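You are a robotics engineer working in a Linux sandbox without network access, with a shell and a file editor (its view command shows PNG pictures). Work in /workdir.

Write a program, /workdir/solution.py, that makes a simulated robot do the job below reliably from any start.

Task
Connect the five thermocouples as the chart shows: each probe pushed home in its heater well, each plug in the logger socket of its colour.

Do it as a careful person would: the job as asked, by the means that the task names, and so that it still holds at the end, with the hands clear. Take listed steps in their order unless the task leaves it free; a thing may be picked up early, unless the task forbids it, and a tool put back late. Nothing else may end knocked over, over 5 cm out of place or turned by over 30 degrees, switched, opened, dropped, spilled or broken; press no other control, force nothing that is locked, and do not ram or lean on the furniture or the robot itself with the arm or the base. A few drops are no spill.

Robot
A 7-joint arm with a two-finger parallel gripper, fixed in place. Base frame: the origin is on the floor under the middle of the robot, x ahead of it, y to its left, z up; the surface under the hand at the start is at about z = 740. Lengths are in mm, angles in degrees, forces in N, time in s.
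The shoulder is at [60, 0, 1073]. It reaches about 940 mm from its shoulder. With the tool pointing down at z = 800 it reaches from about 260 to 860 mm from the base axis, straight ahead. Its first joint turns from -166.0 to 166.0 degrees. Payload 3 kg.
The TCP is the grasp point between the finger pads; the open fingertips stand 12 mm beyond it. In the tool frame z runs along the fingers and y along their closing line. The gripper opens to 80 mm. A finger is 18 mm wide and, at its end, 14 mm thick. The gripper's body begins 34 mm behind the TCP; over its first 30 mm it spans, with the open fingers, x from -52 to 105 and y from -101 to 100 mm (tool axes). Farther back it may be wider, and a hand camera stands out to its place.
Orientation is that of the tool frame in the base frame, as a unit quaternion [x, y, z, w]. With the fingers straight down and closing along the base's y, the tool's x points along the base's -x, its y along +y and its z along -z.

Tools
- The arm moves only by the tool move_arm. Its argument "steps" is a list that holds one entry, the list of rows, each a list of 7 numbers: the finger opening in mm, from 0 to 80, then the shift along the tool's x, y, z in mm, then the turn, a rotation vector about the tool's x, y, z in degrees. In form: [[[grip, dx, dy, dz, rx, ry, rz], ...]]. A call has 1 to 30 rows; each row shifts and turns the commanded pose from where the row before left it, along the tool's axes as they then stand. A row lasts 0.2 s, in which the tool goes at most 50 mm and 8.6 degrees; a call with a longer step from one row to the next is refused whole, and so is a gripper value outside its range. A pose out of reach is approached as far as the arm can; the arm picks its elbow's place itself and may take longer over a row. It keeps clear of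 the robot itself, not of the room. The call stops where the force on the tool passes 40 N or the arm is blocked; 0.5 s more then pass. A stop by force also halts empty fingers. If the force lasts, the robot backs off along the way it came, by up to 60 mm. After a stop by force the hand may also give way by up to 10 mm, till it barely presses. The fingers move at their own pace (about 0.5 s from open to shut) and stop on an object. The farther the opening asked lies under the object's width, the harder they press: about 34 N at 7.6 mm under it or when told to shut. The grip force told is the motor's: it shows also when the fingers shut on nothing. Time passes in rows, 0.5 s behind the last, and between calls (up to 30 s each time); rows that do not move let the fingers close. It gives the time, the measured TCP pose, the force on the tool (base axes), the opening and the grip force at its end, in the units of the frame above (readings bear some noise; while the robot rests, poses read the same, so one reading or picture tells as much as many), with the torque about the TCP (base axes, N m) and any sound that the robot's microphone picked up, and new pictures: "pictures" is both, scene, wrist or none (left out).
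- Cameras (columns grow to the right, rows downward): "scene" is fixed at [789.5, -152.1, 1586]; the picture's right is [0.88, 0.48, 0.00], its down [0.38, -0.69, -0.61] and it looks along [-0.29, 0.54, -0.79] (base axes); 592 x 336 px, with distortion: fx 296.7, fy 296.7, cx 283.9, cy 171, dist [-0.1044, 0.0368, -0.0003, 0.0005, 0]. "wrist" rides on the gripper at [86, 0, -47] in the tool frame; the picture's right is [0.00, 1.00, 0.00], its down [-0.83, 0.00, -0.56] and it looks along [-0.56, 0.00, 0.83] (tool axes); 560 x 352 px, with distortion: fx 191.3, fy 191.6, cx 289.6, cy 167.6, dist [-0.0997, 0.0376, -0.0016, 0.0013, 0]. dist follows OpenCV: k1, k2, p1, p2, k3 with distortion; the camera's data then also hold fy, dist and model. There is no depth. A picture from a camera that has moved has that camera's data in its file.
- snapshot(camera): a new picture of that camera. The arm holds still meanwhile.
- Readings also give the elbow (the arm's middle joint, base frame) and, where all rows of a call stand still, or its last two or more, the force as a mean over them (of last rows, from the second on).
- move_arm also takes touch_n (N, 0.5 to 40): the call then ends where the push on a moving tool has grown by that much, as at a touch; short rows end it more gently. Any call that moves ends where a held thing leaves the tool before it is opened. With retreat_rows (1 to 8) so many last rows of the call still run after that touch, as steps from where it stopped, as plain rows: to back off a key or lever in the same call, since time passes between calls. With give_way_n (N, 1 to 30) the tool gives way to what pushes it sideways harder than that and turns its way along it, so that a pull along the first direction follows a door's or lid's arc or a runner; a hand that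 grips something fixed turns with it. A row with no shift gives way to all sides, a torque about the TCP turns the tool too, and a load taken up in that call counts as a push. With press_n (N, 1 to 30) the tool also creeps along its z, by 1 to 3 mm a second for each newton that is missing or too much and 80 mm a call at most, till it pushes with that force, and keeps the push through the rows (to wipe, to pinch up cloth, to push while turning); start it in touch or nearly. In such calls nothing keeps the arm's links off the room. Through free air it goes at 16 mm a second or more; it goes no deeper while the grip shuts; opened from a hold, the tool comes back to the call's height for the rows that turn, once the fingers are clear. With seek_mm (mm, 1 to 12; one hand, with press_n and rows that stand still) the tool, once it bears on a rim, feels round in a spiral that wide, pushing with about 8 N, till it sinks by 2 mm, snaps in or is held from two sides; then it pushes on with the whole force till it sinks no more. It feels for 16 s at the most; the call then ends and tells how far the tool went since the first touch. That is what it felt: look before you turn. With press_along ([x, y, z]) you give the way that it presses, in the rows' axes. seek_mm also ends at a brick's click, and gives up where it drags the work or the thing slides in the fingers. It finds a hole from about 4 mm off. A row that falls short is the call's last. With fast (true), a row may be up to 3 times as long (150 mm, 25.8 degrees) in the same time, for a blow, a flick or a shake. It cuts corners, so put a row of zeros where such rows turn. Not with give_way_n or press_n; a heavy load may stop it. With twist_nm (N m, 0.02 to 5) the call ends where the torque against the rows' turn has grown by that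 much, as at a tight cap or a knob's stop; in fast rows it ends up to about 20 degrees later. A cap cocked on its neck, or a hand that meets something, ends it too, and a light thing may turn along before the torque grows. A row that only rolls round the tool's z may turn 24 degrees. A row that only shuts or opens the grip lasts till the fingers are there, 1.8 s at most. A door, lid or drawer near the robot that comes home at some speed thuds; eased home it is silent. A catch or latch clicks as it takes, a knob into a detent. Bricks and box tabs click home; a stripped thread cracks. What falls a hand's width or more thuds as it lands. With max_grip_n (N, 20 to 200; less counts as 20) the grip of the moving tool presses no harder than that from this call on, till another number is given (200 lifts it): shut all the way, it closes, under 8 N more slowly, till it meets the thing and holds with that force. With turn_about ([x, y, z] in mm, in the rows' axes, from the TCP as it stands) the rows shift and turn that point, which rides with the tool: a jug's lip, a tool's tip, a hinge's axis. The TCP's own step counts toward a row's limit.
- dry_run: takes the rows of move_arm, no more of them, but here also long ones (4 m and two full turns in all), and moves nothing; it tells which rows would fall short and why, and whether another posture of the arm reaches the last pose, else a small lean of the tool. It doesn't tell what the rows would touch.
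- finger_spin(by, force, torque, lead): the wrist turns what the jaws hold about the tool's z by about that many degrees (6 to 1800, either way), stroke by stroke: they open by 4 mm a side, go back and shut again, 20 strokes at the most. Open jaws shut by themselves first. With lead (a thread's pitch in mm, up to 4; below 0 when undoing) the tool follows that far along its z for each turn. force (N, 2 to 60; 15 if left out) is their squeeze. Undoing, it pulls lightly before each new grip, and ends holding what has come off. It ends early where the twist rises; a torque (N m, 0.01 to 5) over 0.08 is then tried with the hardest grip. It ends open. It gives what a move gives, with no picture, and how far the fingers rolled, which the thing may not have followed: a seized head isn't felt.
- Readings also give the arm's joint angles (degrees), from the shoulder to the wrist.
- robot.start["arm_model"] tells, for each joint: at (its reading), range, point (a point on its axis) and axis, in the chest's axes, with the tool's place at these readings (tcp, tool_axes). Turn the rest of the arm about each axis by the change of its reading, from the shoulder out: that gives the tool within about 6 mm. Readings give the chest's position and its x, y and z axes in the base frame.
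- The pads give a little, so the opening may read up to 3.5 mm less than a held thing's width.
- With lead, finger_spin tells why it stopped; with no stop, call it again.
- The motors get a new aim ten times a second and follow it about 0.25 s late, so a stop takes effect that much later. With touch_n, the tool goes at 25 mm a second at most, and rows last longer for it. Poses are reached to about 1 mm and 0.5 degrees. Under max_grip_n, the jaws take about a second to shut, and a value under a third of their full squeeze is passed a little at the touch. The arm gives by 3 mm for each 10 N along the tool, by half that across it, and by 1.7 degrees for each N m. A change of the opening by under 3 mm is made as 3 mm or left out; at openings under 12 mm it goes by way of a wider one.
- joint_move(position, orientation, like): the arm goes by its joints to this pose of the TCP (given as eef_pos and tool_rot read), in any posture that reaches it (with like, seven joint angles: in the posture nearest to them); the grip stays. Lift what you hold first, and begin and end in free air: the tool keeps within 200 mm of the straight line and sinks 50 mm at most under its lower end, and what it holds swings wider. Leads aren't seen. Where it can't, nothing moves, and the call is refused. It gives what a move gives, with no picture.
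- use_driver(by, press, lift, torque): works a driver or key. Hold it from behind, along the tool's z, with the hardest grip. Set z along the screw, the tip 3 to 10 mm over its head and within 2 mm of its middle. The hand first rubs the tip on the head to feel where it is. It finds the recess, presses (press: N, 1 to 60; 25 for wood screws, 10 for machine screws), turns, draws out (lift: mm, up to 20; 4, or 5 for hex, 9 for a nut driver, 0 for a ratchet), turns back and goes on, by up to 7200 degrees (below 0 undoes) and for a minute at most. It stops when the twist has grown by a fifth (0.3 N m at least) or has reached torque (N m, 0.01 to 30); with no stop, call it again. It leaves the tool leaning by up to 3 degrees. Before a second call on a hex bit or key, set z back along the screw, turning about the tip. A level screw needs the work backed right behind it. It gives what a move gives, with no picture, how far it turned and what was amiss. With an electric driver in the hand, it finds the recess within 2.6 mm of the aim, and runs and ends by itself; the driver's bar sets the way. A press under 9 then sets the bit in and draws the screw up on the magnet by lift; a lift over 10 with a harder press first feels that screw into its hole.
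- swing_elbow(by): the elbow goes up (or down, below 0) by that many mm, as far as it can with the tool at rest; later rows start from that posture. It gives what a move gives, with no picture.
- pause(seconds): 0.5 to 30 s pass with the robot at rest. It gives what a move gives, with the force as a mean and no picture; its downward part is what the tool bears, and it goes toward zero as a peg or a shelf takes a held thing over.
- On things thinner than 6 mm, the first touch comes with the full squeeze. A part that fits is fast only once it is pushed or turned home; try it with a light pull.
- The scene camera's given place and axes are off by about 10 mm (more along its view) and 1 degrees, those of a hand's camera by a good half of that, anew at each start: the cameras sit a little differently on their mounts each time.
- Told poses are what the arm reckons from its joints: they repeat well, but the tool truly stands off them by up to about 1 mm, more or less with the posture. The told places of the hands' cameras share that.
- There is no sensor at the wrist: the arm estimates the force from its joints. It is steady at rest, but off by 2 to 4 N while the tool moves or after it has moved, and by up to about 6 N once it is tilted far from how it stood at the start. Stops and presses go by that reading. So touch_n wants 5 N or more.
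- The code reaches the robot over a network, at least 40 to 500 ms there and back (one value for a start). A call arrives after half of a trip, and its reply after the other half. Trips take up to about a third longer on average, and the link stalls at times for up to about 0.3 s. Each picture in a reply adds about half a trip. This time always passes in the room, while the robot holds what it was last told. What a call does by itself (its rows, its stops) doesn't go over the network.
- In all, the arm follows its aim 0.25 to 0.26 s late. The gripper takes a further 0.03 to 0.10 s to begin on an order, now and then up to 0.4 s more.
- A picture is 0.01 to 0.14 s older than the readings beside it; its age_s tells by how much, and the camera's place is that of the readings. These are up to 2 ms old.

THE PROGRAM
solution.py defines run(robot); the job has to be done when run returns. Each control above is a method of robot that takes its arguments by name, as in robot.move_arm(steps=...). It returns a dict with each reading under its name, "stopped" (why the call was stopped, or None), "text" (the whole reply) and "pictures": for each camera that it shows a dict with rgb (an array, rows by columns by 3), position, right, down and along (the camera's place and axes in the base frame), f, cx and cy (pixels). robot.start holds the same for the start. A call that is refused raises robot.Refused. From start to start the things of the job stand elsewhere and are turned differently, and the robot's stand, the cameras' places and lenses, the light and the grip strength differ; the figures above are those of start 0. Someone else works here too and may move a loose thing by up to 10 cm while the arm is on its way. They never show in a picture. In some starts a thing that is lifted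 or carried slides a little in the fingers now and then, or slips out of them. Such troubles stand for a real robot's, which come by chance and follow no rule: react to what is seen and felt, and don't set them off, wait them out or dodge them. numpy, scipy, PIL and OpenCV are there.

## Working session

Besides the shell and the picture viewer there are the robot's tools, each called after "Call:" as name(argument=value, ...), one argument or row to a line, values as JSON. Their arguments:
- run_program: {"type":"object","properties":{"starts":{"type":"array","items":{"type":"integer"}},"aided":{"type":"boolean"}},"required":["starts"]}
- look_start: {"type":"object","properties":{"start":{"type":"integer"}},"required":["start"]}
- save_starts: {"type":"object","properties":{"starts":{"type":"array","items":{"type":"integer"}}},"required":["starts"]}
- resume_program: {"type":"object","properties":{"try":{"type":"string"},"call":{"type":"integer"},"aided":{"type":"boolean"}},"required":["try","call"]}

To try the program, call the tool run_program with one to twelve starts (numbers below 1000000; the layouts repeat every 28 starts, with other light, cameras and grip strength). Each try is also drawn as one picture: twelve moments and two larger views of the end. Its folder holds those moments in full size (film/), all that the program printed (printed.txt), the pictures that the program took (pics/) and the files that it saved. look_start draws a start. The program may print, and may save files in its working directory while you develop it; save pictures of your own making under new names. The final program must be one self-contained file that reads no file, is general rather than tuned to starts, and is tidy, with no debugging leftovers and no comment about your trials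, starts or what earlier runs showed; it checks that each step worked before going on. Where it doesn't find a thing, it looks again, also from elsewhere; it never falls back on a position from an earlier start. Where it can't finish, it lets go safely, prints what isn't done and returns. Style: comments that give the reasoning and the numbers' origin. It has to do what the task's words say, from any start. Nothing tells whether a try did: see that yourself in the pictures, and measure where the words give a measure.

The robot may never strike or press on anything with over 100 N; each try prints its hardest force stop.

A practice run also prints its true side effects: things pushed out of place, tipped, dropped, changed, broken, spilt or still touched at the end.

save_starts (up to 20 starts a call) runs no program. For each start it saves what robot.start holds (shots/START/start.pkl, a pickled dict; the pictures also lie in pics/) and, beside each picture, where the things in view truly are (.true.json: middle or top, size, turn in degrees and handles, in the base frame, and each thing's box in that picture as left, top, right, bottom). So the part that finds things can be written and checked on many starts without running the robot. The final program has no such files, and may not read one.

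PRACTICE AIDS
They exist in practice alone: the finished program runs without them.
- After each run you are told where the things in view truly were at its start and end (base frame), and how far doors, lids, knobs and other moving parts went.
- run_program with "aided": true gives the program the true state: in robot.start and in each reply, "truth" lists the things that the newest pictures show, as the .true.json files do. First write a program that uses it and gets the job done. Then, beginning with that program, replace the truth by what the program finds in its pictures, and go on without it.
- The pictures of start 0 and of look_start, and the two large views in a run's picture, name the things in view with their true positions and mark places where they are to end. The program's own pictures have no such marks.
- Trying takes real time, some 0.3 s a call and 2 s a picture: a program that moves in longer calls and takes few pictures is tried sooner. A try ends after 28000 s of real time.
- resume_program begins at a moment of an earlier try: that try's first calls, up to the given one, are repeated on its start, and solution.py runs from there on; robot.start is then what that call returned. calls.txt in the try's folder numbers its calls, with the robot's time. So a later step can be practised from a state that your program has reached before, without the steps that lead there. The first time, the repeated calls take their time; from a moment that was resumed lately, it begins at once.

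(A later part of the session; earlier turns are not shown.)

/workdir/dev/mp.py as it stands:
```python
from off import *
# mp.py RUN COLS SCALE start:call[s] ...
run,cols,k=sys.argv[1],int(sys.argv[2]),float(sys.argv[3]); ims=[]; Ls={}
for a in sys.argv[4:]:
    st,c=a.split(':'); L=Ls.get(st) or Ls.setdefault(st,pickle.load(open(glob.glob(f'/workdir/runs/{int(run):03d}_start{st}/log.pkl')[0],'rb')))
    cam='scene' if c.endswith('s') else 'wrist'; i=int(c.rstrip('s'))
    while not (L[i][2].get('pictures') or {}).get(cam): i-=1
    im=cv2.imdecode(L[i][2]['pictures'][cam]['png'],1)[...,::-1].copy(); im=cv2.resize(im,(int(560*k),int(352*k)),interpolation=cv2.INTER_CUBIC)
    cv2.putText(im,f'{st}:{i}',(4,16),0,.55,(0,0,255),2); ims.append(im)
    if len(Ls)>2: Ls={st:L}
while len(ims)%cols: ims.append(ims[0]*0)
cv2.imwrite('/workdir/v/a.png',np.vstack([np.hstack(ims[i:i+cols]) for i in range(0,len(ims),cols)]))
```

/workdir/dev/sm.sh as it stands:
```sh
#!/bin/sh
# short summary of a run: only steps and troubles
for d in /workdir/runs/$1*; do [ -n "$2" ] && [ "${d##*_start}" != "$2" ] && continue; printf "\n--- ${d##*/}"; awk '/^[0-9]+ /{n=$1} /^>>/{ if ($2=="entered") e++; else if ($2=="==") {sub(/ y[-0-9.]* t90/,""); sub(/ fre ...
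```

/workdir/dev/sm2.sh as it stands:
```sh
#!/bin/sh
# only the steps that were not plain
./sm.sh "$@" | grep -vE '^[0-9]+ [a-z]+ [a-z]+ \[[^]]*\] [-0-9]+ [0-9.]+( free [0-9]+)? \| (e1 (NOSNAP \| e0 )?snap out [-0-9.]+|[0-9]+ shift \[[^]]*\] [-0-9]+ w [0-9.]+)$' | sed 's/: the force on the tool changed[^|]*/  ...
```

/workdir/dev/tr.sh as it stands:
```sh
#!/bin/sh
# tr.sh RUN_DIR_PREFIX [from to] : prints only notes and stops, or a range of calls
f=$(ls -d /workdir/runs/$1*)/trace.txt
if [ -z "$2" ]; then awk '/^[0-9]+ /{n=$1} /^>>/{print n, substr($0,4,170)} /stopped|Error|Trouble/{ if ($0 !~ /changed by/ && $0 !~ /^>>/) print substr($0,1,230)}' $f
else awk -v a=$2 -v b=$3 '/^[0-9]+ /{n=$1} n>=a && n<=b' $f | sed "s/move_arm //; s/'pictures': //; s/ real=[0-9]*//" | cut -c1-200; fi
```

Call:
run_program(
  starts=[16,24,9,8,19,25,18,6],
  aided=true,
)

```text
start 16: the program ran to its end; ended at 1142 s after 403 calls; force stops 0; side effects: none; picture: runs/020_start16/film.png
truly, at the start (base frame, mm): yellow thermocouple lead middle [777.0, 242.0, 742.0]; thermocouple plug middle [853.0, 356.0, 746.0], turned -48.0 degrees; thermocouple probe middle [887.0, 327.0, 747.0], turned -48.0 degrees; black thermocouple lead middle [281.0, 442.0, 742.0]; thermocouple plug middle [399.0, 511.0, 746.0], turned -51.0 degrees; thermocouple probe middle [375.0, 548.0, 747.0], turned -51.0 degrees; blue thermocouple lead middle [160.0, 605.0, 742.0]; thermocouple plug middle [275.0, 678.0, 746.0], turned -49.0 degrees; thermocouple probe middle [250.0, 715.0, 747.0], turned -49.0 degrees; purple thermocouple lead middle [602.0, 189.0, 742.0]; thermocouple plug middle [706.0, 278.0, 746.0], turned -59.0 degrees; thermocouple probe middle [733.0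, 243.0, 747.0], turned -59.0 degrees; orange thermocouple lead middle [387.0, 650.0, 742.0]; thermocouple plug middle [504.0, 720.0, 746.0], turned -50.0 degrees; thermocouple probe middle [480.0, 757.0, 747.0], turned -50.0 degrees
truly, at the end (base frame, mm): yellow thermocouple lead middle [569.0, 385.0, 816.0]; thermocouple plug middle [467.0, 430.0, 776.0], turned -45.0 degrees; thermocouple probe middle [668.0, 439.0, 837.0], turned 107.0 degrees; black thermocouple lead middle [497.0, 488.0, 805.0]; thermocouple plug middle [500.0, 397.0, 776.0], turned -45.0 degrees; thermocouple probe middle [579.0, 528.0, 837.0], turned -124.0 degrees; blue thermocouple lead middle [587.0, 403.0, 829.0]; thermocouple plug middle [533.0, 364.0, 776.0], turned -45.0 degrees; thermocouple probe middle [698.0, 410.0, 837.0], turned 136.0 degrees; purple thermocouple lead middle [526.0, 431.0, 824.0]; thermocouple plug middle [566.0, 331.0, 776.0], turned -45.0 degrees; thermocouple probe middle [609.0, 499.0, 841.0], turned 153.0 degrees; orange thermocouple lead middle [568.0, 412.0, 819.0]; thermocouple plug middle [600.0, 298.0, 776.0], turned -45.0 degrees; thermocouple probe middle [638.0, 469.0, 837.0], turned 166.0 degrees
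>> Not home: purple probe real 2178

start 24: the program ran to its end; ended at 937 s after 285 calls; force stops 0; side effects: none; picture: runs/020_start24/film.png
truly, at the start (base frame, mm): yellow thermocouple lead middle [654.0, 222.0, 742.0]; thermocouple plug middle [744.0, 325.0, 746.0], turned -50.0 degrees; thermocouple probe middle [776.0, 294.0, 747.0], turned -50.0 degrees; black thermocouple lead middle [172.0, 407.0, 742.0]; thermocouple plug middle [269.0, 504.0, 746.0], turned -36.0 degrees; thermocouple probe middle [236.0, 534.0, 747.0], turned -36.0 degrees; blue thermocouple lead middle [130.0, 580.0, 742.0]; thermocouple plug middle [197.0, 698.0, 746.0], turned -20.0 degrees; thermocouple probe middle [157.0, 718.0, 747.0], turned -20.0 degrees; purple thermocouple lead middle [467.0, 95.0, 742.0]; thermocouple plug middle [509.0, 225.0, 746.0], turned -27.0 degrees; thermocouple probe middle [550.0, 209.0, 747.0], turned -27.0 degrees; orange thermocouple lead middle [245.0, 556.0, 742.0]; thermocouple plug middle [321.0, 668.0, 746.0], turned -25.0 degrees; thermocouple probe middle [284.0, 692.0, 747.0], turned -25.0 degrees
truly, at the end (base frame, mm): yellow thermocouple lead middle [435.0, 387.0, 817.0]; thermocouple plug middle [325.0, 430.0, 776.0], turned -45.0 degrees; thermocouple probe middle [527.0, 439.0, 837.0], turned 107.0 degrees; black thermocouple lead middle [381.0, 407.0, 826.0]; thermocouple plug middle [359.0, 397.0, 776.0], turned -45.0 degrees; thermocouple probe middle [438.0, 528.0, 837.0], turned -30.0 degrees; blue thermocouple lead middle [452.0, 407.0, 826.0]; thermocouple plug middle [392.0, 364.0, 776.0], turned -45.0 degrees; thermocouple probe middle [557.0, 409.0, 837.0], turned 138.0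 degrees; purple thermocouple lead middle [400.0, 431.0, 827.0]; thermocouple plug middle [425.0, 331.0, 776.0], turned -45.0 degrees; thermocouple probe middle [467.0, 499.0, 837.0], turned 106.0 degrees; orange thermocouple lead middle [421.0, 399.0, 817.0]; thermocouple plug middle [458.0, 297.0, 776.0], turned -45.0 degrees; thermocouple probe middle [497.0, 469.0, 837.0], turned 163.0 degrees
>> All five thermocouples are connected. real 1700

start 9: the program ran to its end; ended at 1105 s after 385 calls; force stops 0; side effects: none; picture: runs/020_start9/film.png
truly, at the start (base frame, mm): yellow thermocouple lead middle [746.0, 220.0, 742.0]; thermocouple plug middle [824.0, 332.0, 746.0], turned -69.0 degrees; thermocouple probe middle [845.0, 292.0, 747.0], turned -69.0 degrees; black thermocouple lead middle [355.0, 281.0, 742.0]; thermocouple plug middle [402.0, 409.0, 746.0], turned -11.0 degrees; thermocouple probe middle [360.0, 423.0, 747.0], turned -11.0 degrees; blue thermocouple lead middle [167.0, 551.0, 742.0]; thermocouple plug middle [263.0, 648.0, 746.0], turned -35.0 degrees; thermocouple probe middle [230.0, 678.0, 747.0], turned -35.0 degrees; purple thermocouple lead middle [572.0, 167.0, 742.0]; thermocouple plug middle [688.0, 239.0, 746.0], turned -67.0 degrees; thermocouple probe middle [710.0, 201.0, 747.0], turned -67.0 degrees; orange thermocouple lead middle [376.0, 580.0, 742.0]; thermocouple plug middle [458.0, 689.0, 746.0], turned -28.0 degrees; thermocouple probe middle [422.0, 714.0, 747.0], turned -28.0 degrees
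truly, at the end (base frame, mm): yellow thermocouple lead middle [545.0, 342.0, 813.0]; thermocouple plug middle [432.0, 395.0, 776.0], turned -45.0 degrees; thermocouple probe middle [633.0, 404.0, 837.0], turned 74.0 degrees; black thermocouple lead middle [461.0, 452.0, 809.0]; thermocouple plug middle [465.0, 362.0, 776.0], turned -45.0 degrees; thermocouple probe middle [544.0, 493.0, 837.0], turned -125.0 degrees; blue thermocouple lead middle [552.0, 366.0, 831.0]; thermocouple plug middle [498.0, 329.0, 776.0], turned -45.0 degrees; thermocouple probe middle [663.0, 374.0, 837.0], turned 140.0 degrees; purple thermocouple lead middle [484.0, 392.0, 820.0]; thermocouple plug middle [531.0, 295.0, 776.0], turned -45.0 degrees; thermocouple probe middle [573.0, 463.0, 840.0], turned 151.0 degrees; orange thermocouple lead middle [533.0, 376.0, 819.0]; thermocouple plug middle [564.0, 262.0, 776.0], turned -45.0 degrees; thermocouple probe middle [603.0, 434.0, 837.0], turned 166.0 degrees
>> Not home: purple probe real 2147

start 8: the program ran to its end; ended at 956 s after 334 calls; force stops 0; side effects: none; picture: runs/020_start8/film.png
truly, at the start (base frame, mm): yellow thermocouple lead middle [579.0, 107.0, 742.0]; thermocouple plug middle [600.0, 242.0, 746.0], turned -18.0 degrees; thermocouple probe middle [643.0, 233.0, 747.0], turned -18.0 degrees; black thermocouple lead middle [152.0, 487.0, 742.0]; thermocouple plug middle [262.0, 573.0, 746.0], turned -56.0 degrees; thermocouple probe middle [228.0, 599.0, 747.0], turned -44.0 degrees; blue thermocouple lead middle [283.0, 725.0, 747.0]; thermocouple plug middle [391.0, 787.0, 746.0], turned -10.0 degrees; thermocouple probe middle [349.0, 799.0, 747.0], turned -10.0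 degrees; purple thermocouple lead middle [586.0, 294.0, 742.0]; thermocouple plug middle [662.0, 405.0, 746.0], turned -39.0 degrees; thermocouple probe middle [699.0, 381.0, 747.0], turned -39.0 degrees; orange thermocouple lead middle [149.0, 608.0, 742.0]; thermocouple plug middle [246.0, 703.0, 746.0], turned -38.0 degrees; thermocouple probe middle [214.0, 734.0, 747.0], turned -36.0 degrees
truly, at the end (base frame, mm): yellow thermocouple lead middle [428.0, 455.0, 815.0]; thermocouple plug middle [325.0, 501.0, 776.0], turned -45.0 degrees; thermocouple probe middle [527.0, 510.0, 837.0], turned 128.0 degrees; black thermocouple lead middle [356.0, 566.0, 798.0]; thermocouple plug middle [358.0, 468.0, 776.0], turned -45.0 degrees; thermocouple probe middle [437.0, 599.0, 837.0], turned 139.0 degrees; blue thermocouple lead middle [447.0, 473.0, 826.0]; thermocouple plug middle [392.0, 435.0, 776.0], turned -45.0 degrees; thermocouple probe middle [556.0, 480.0, 837.0], turned 136.0 degrees; purple thermocouple lead middle [393.0, 501.0, 822.0]; thermocouple plug middle [425.0, 402.0, 776.0], turned -45.0 degrees; thermocouple probe middle [467.0, 570.0, 837.0], turned 137.0 degrees; orange thermocouple lead middle [427.0, 459.0, 820.0]; thermocouple plug middle [458.0, 368.0, 776.0], turned -45.0 degrees; thermocouple probe middle [497.0, 540.0, 837.0], turned 148.0 degrees
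>> All five thermocouples are connected. real 1602

start 19: the program ran to its end; ended at 803 s after 274 calls; force stops 0; side effects: none; picture: runs/020_start19/film.png
truly, at the start (base frame, mm): yellow thermocouple lead middle [765.0, 65.0, 742.0]; thermocouple plug middle [852.0, 171.0, 746.0], turned -48.0 degrees; thermocouple probe middle [885.0, 141.0, 747.0], turned -48.0 degrees; black thermocouple lead middle [357.0, 437.0, 742.0]; thermocouple plug middle [479.0, 499.0, 746.0], turned -54.0 degrees; thermocouple probe middle [458.0, 537.0, 747.0], turned -54.0 degrees; blue thermocouple lead middle [396.0, 588.0, 743.0]; thermocouple plug middle [434.0, 718.0, 747.0], turned -9.0 degrees; thermocouple probe middle [392.0, 730.0, 747.0], turned -16.0 degrees; purple thermocouple lead middle [669.0, 155.0, 742.0]; thermocouple plug middle [766.0, 252.0, 746.0], turned -54.0 degrees; thermocouple probe middle [796.0, 219.0, 747.0], turned -54.0 degrees; orange thermocouple lead middle [408.0, 613.0, 745.0]; thermocouple plug middle [536.0, 661.0, 746.0], turned -61.0 degrees; thermocouple probe middle [518.0, 701.0, 747.0], turned -60.0 degrees
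truly, at the end (base frame, mm): yellow thermocouple lead middle [645.0, 380.0, 816.0]; thermocouple plug middle [538.0, 430.0, 776.0], turned -45.0 degrees; thermocouple probe middle [739.0, 439.0, 837.0], turned 136.0 degrees; black thermocouple lead middle [552.0, 494.0, 807.0]; thermocouple plug middle [571.0, 397.0, 776.0], turned -45.0 degrees; thermocouple probe middle [650.0, 528.0, 837.0], turned 163.0 degrees; blue thermocouple lead middle [621.0, 407.0, 820.0]; thermocouple plug middle [604.0, 364.0, 776.0], turned -45.0 degrees; thermocouple probe middle [769.0, 409.0, 837.0], turned -45.0 degrees; purple thermocouple lead middle [603.0, 425.0, 824.0]; thermocouple plug middle [638.0, 330.0, 776.0], turned -45.0 degrees; thermocouple probe middle [679.0, 499.0, 837.0], turned 136.0 degrees; orange thermocouple lead middle [645.0, 385.0, 820.0]; thermocouple plug middle [671.0, 297.0, 776.0], turned -45.0 degrees; thermocouple probe middle [709.0, 469.0, 837.0], turned 45.0 degrees
>> All five thermocouples are connected. real 1546

start 25: the program ran to its end; ended at 1306 s after 546 calls; force stops 1, the hardest at 42 N; side effects: none; picture: runs/020_start25/film.png
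truly, at the start (base frame, mm): yellow thermocouple lead middle [738.0, 150.0, 742.0]; thermocouple plug middle [747.0, 286.0, 746.0], turned -13.0 degrees; thermocouple probe middle [791.0, 281.0, 747.0], turned -13.0 degrees; black thermocouple lead middle [298.0, 577.0, 742.0]; thermocouple plug middle [406.0, 656.0, 746.0], turned -49.0 degrees; thermocouple probe middle [382.0, 693.0, 747.0], turned -49.0 degrees; blue thermocouple lead middle [169.0, 673.0, 744.0]; thermocouple plug middle [257.0, 777.0, 746.0], turned -32.0 degrees; thermocouple probe middle [222.0, 803.0, 747.0], turned -35.0 degrees; purple thermocouple lead middle [643.0, 246.0, 742.0]; thermocouple plug middle [688.0, 374.0, 746.0], turned -29.0 degrees; thermocouple probe middle [729.0, 358.0, 747.0], turned -29.0 degrees; orange thermocouple lead middle [140.0, 615.0, 743.0]; thermocouple plug middle [275.0, 623.0, 746.0], turned -77.0 degrees; thermocouple probe middle [272.0, 668.0, 747.0], turned -77.0 degrees
truly, at the end (base frame, mm): yellow thermocouple lead middle [501.0, 457.0, 818.0]; thermocouple plug middle [396.0, 501.0, 776.0], turned -44.0 degrees; thermocouple probe middle [597.0, 510.0, 837.0], turned 106.0 degrees; black thermocouple lead middle [415.0, 566.0, 807.0]; thermocouple plug middle [429.0, 468.0, 776.0], turned -45.0 degrees; thermocouple probe middle [508.0, 599.0, 837.0], turned 138.0 degrees; blue thermocouple lead middle [478.0, 472.0, 813.0]; thermocouple plug middle [463.0, 434.0, 776.0], turned -45.0 degrees; thermocouple probe middle [627.0, 480.0, 837.0], turned 105.0 degrees; purple thermocouple lead middle [556.0, 430.0, 828.0]; thermocouple plug middle [496.0, 401.0, 776.0], turned -45.0 degrees; thermocouple probe middle [538.0, 569.0,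 837.0], turned 137.0 degrees; orange thermocouple lead middle [463.0, 431.0, 825.0]; thermocouple plug middle [529.0, 368.0, 776.0], turned -45.0 degrees; thermocouple probe middle [361.0, 537.0, 764.0], turned 163.0 degrees
>> Not home: orange probe real 2098

start 18: the program ran to its end; ended at 1063 s after 339 calls; force stops 0; side effects: none; picture: runs/020_start18/film.png
truly, at the start (base frame, mm): yellow thermocouple lead middle [689.0, 169.0, 744.0]; thermocouple plug middle [804.0, 241.0, 746.0], turned -67.0 degrees; thermocouple probe middle [826.0, 203.0, 747.0], turned -68.0 degrees; black thermocouple lead middle [272.0, 442.0, 742.0]; thermocouple plug middle [389.0, 511.0, 746.0], turned -50.0 degrees; thermocouple probe middle [365.0, 548.0, 747.0], turned -50.0 degrees; blue thermocouple lead middle [433.0, 617.0, 742.0]; thermocouple plug middle [533.0, 708.0, 746.0], turned -12.0 degrees; thermocouple probe middle [491.0, 722.0, 747.0], turned -12.0 degrees; purple thermocouple lead middle [666.0, 184.0, 744.0]; thermocouple plug middle [724.0, 309.0, 746.0], turned -33.0 degrees; thermocouple probe middle [763.0, 287.0, 747.0], turned -36.0 degrees; orange thermocouple lead middle [299.0, 591.0, 742.0]; thermocouple plug middle [404.0, 677.0, 746.0], turned -42.0 degrees; thermocouple probe middle [375.0, 710.0, 747.0], turned -42.0 degrees
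truly, at the end (base frame, mm): yellow thermocouple lead middle [563.0, 379.0, 818.0]; thermocouple plug middle [467.0, 430.0, 776.0], turned -45.0 degrees; thermocouple probe middle [668.0, 439.0, 837.0], turned 133.0 degrees; black thermocouple lead middle [482.0, 494.0, 807.0]; thermocouple plug middle [500.0, 397.0, 776.0], turned -45.0 degrees; thermocouple probe middle [579.0, 529.0, 837.0], turned 162.0 degrees; blue thermocouple lead middle [590.0, 393.0, 825.0]; thermocouple plug middle [533.0, 364.0, 776.0], turned -45.0 degrees; thermocouple probe middle [698.0, 410.0, 837.0], turned 135.0 degrees; purple thermocouple lead middle [593.0, 419.0, 844.0]; thermocouple plug middle [567.0, 331.0, 776.0], turned -45.0 degrees; thermocouple probe middle [609.0, 499.0, 837.0], turned -103.0 degrees; orange thermocouple lead middle [572.0, 394.0, 819.0]; thermocouple plug middle [600.0, 297.0, 776.0], turned -45.0 degrees; thermocouple probe middle [638.0, 469.0, 837.0], turned 138.0 degrees
>> All five thermocouples are connected. real 1876

start 6: the program ran to its end; ended at 1424 s after 437 calls; force stops 1, the hardest at 40 N; side effects: none; picture: runs/020_start6/film.png
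truly, at the start (base frame, mm): yellow thermocouple lead middle [710.0, 232.0, 742.0]; thermocouple plug middle [806.0, 332.0, 746.0], turned -58.0 degrees; thermocouple probe middle [833.0, 297.0, 747.0], turned -58.0 degrees; black thermocouple lead middle [256.0, 401.0, 742.0]; thermocouple plug middle [340.0, 510.0, 746.0], turned -29.0 degrees; thermocouple probe middle [304.0, 535.0, 747.0], turned -29.0 degrees; blue thermocouple lead middle [215.0, 701.0, 742.0]; thermocouple plug middle [335.0, 766.0, 746.0], turned -53.0 degrees; thermocouple probe middle [312.0, 804.0, 747.0], turned -53.0 degrees; purple thermocouple lead middle [581.0, 162.0, 742.0]; thermocouple plug middle [638.0, 286.0, 746.0], turned -34.0 degrees; thermocouple probe middle [677.0, 266.0, 747.0], turned -34.0 degrees; orange thermocouple lead middle [306.0, 594.0, 742.0]; thermocouple plug middle [435.0, 638.0, 746.0], turned -62.0 degrees; thermocouple probe middle [419.0, 679.0, 747.0], turned -62.0 degrees
truly, at the end (base frame, mm): yellow thermocouple lead middle [510.0, 372.0, 813.0]; thermocouple plug middle [396.0, 430.0, 776.0], turned -45.0 degrees; thermocouple probe middle [597.0, 439.0, 837.0], turned 104.0 degrees; black thermocouple lead middle [425.0, 487.0, 807.0]; thermocouple plug middle [429.0, 397.0, 776.0], turned -45.0 degrees; thermocouple probe middle [508.0, 528.0, 837.0], turned -125.0 degrees; blue thermocouple lead middle [519.0, 391.0, 824.0]; thermocouple plug middle [462.0, 364.0, 776.0], turned -45.0 degrees; thermocouple probe middle [627.0, 410.0, 837.0], turned 137.0 degrees; purple thermocouple lead middle [540.0, 379.0, 820.0]; thermocouple plug middle [496.0, 331.0, 776.0], turned -45.0 degrees; thermocouple probe middle [538.0, 499.0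, 840.0], turned 146.0 degrees; orange thermocouple lead middle [496.0, 411.0, 818.0]; thermocouple plug middle [529.0, 297.0, 776.0], turned -45.0 degrees; thermocouple probe middle [568.0, 469.0, 837.0], turned 165.0 degrees
>> Not home: purple probe real 2400
```

```bash
cd /workdir/dev; W=260 ./sm2.sh 020 | grep -v "no way to take" | head -120
```

```text
--- 020_start16
38 black park [-9 240 7] 9 0.86 gap 3 | 43 shift [-100 300 7] 0 w 14.0
92 purple park [-0 -224 7] -1 0.89 gap 3 | 97 shift [-80 -300 7] 0 w 14.0
146 yellow plug [204 -232 6] -3 0.82 | 147 tow [95 -234 12] [-60 -1 0]
229 blue probe [-29 369 7] 53 0.86 | e2 snap out 0.0
290 purple probe [-81 -298 7] -35 0.87 | e2 NOSNAP | e0 NOSNAP out 3.8 | e0 NOSNAP | e0 NOSNAP out 2.8 | e0 NOSNAP | e0 snap out 3.8 | e0 NOSNAP | e0 snap out 3.8 | e0 snap out 3.5
358 black probe [-82 274 7] 57 0.85 | e1 snap out 2.8 | e0 snap out -1.2 out 3.8 out 4 out 4.2 out -0.8 | 403 Not home: purple probe
--- 020_start18
39 black park [-15 250 7] 0 0.81 gap 4 | 44 shift [-120 220 7] -90 w 14.0
75 blue plug [66 406 7] 69 0.79 free 89 y24 t87 | e1 NOSNAP | e0 snap out 0.5
93 blue park [161 255 7] 57 0.84 gap 850
164 orange probe [42 262 10] 57 0.87 T[0 -1 -3] | e14 snap out 0.2
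318 black probe [-114 217 7] -27 0.82 | e1 snap out -0.8 | 339 All five thermocouples are connected.
--- 020_start19
37 black park [-8 228 7] -5 0.87 gap 4 | 42 shift [-120 220 7] -75 w 14.0
252 black probe [-115 216 7] -28 0.87 | e1 snap out 0.2 out 0 | 274 All five thermocouples are connected.
--- 020_start24
55 black park [-17 228 7] 8 0.86 free 113 gap 3
76 purple park [-23 -219 7] -13 0.88 gap 4 | 81 shift [-100 -300 7] 0 w 14.0
244 black probe [-49 118 27] 121 0.85 free 87 y75 t63 | 249 shift [-120 220 7] 0 w 14.0
263 black probe [-108 204 7] 86 0.83 | e1 snap out -0.2 | 285 All five thermocouples are connected.
--- 020_start25
91 orange plug [-15 268 6] -32 0.92 | e6 NOSNAP | e0 NOSNAP | e1 NOSNAP | e0 NOSNAP | e1 NOSNAP | e0 NOSNAP out 4.5 | e1 snap out 0.5
182 yellow plug [81 -308 6] 32 0.9 | e1 NOSNAP | e0 NOSNAP out 3.5 | e1 snap out 0.5
229 yellow probe [-63 -180 7] -16 0.92 | e6 snap out -0.2
263 blue probe [10 331 7] 66 0.93 | e2 snap out 0.0
--- 020_start6
55 black park [-18 229 7] 17 0.88 free 0 gap 4 | 60 shift [-100 260 7] 60 w 14.0
109 purple park [56 -221 7] 0 0.92 gap 3 | 114 shift [80 -340 7] 0 w 14.0
162 orange park [109 209 7] 36 0.92 gap 35
220 yellow probe [-99 -238 12] -78 0.92 y-124 t91 | 225 shift [-60 -160 7] 120 w 14.0
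330 purple probe [82 -332 7] -28 0.9 | e1 NOSNAP | e0 NOSNAP out 3.5 | e0 NOSNAP | e0 snap out 3.2 | e0 NOSNAP | e0 snap out 4 | e0 snap out 3 | e0 NOSNAP | e0 NOSNAP out 3.2
393 black probe [-101 262 7] 73 0.87 | e1 snap out 3.2 | e0 snap out -0.8 out 3 out 3.2 out 3.2 | 437 Not home: purple probe
--- 020_start8
37 black park [-27 231 7] 5 0.89 gap 13 | 42 shift [-80 220 7] 30 w 14.0
91 orange plug [72 292 6] 7 0.73 free 0 | 92 tow [32 287 12] [-60 -8 0]
120 orange park [42 278 7] 61 0.77 gap 43
213 blue probe [119 298 7] 77 0.9 | e3 snap out 0.0
312 black probe [-60 260 7] 36 0.87 | e1 snap out -0.2 | 334 All five thermocouples are connected.
--- 020_start9
55 black park [-56 158 7] 31 0.85 gap 4 | 60 shift [-80 260 7] 0 w 14.0
107 purple park [33 -235 7] -22 0.88 free 0 gap 13 | 112 shift [-60 -240 7] 0 w 14.0
273 purple probe [-59 -236 7] -36 0.87 | e1 NOSNAP | e0 snap out 2.8 | e0 NOSNAP | e0 snap out 3 | e0 NOSNAP | e0 snap out 3.2 | e0 NOSNAP | e0 snap out 9 | e0 NOSNAP | e0 NOSNAP out 2.5
339 black probe [-76 250 7] 52 0.86 | e1 NOSNAP | e0 snap out 2.2 | e0 snap out -1 out 2.8 out 2.8 out 2.8 | 385 Not home: purple probe
```

```bash
cd /workdir/dev && for a in 16:290:358 9:273:339 6:330:393; do IFS=: read s f t <<< $a; echo "$s: $(./tr.sh 020_start$s $f $t | awk '/^[0-9]+ /{n=$1} /^>> (held|out)/{printf "%s@%s ", $2, n} /twist_nm/{printf "turn@%s ", $1}')"; done; ./tr.sh 020_start25 | grep -vE "entered|hover|held" | sed -n '/^263/,$p' | cut -c1-130 | head -40
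```

```text
16: held@297 held@299 out@310 turn@316 out@321 turn@327 out@332 turn@338 out@343 turn@349 out@353 
9: held@280 held@282 out@290 turn@296 out@301 turn@307 out@312 turn@318 out@323 turn@329 out@334 
6: held@337 held@339 out@346 turn@352 out@357 turn@363 out@368 turn@374 out@378 turn@384 out@390 
263 == blue probe [ 10. 331.   7.] 66 0.93 free 200.0 T[ 2 -1  0] y21.0 t90
280 pushed 0.1 [-0.2  2.1  4.5] snap
282 out 0.0 T[0 1 2] y105.0 t0
287 == orange probe [-13. 131.  29.] 97 0.86 free 200.0 T[ 0 -3 -3] y168.0 t60
287 orange probe: there is no way to take it
292 == orange probe [-12. 130.  29.] 97 0.83 free 200.0 T[ 1 -2 -1] y168.0 t60
292 orange probe: there is no way to take it
297 == orange probe [-11. 131.  28.] 97 0.83 free 200.0 T[ 1 -2 -1] y168.0 t60
297 orange probe: there is no way to take it
302 == orange probe [-11. 131.  27.] 98 0.83 free 200.0 T[ 1 -2  0] y168.0 t60
302 orange probe: there is no way to take it
307 == orange probe [-12. 131.  28.] 98 0.83 free 200.0 T[ 1 -2 -1] y168.0 t60
307 orange probe: there is no way to take it
312 == orange probe [-11. 131.  28.] 97 0.83 free 200.0 T[ 1 -2  0] y168.0 t60
312 orange probe: there is no way to take it
317 == purple probe [ 106. -241.    7.] -7 0.94 free 200.0 T[1 1 0] y-52.0 t90
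330 pushed -0.8 [-0.1  1.   3.8] snap
332 out 0.2 T[0 1 2] y137.0 t1
337 == black probe [ 94. 230.   7.] 24 0.88 free 200.0 T[2 0 0] y-21.0 t90
342 shift [120. 280.   7.] 0.0 w 14.0
355 == black probe [119. 279.   7.] 23 0.86 free 200.0 T[2 1 0] y-22.0 t90
369 pushed 0.2 [-2.3  0.   2. ] snap
371 out 0.0 T[0 1 2] y138.0 t0
374 == orange probe [-11. 131.  28.] 97 0.82 free 200.0 T[ 1 -2  0] y167.0 t60
374 orange probe: there is no way to take it
379 == orange probe [-12. 131.  28.] 97 0.82 free 200.0 T[ 1 -2 -1] y167.0 t60
379 orange probe: there is no way to take it
384 == orange probe [-11. 130.  28.] 98 0.81 free 200.0 T[ 1 -2 -1] y167.0 t60
384 orange probe: there is no way to take it
389 == orange probe [-11. 130.  28.] 97 0.82 free 200.0 T[ 1 -2 -1] y167.0 t60
389 orange probe: there is no way to take it
394 == orange probe [-11. 131.  28.] 98 0.82 free 200.0 T[ 1 -2 -1] y167.0 t60
394 orange probe: there is no way to take it
399 == orange probe [-11. 131.  27.] 97 0.81 free 200.0 T[ 0 -1  0] y167.0 t60
399 orange probe: there is no way to take it
406 inspect black plug [0.75]
406 inspect purple plug [0.5]
406 inspect orange plug [-0.25]
406 inspect blue plug [0.25]
406 inspect yellow plug [-0.25]
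```

```bash
cd /workdir/dev && rm -f ../v/a.png; python3 mp.py 20 3 1.1 16:299 16:310 16:316 9:282 9:290 9:296 6:339 6:346 6:352
```

```text
(no output)
```

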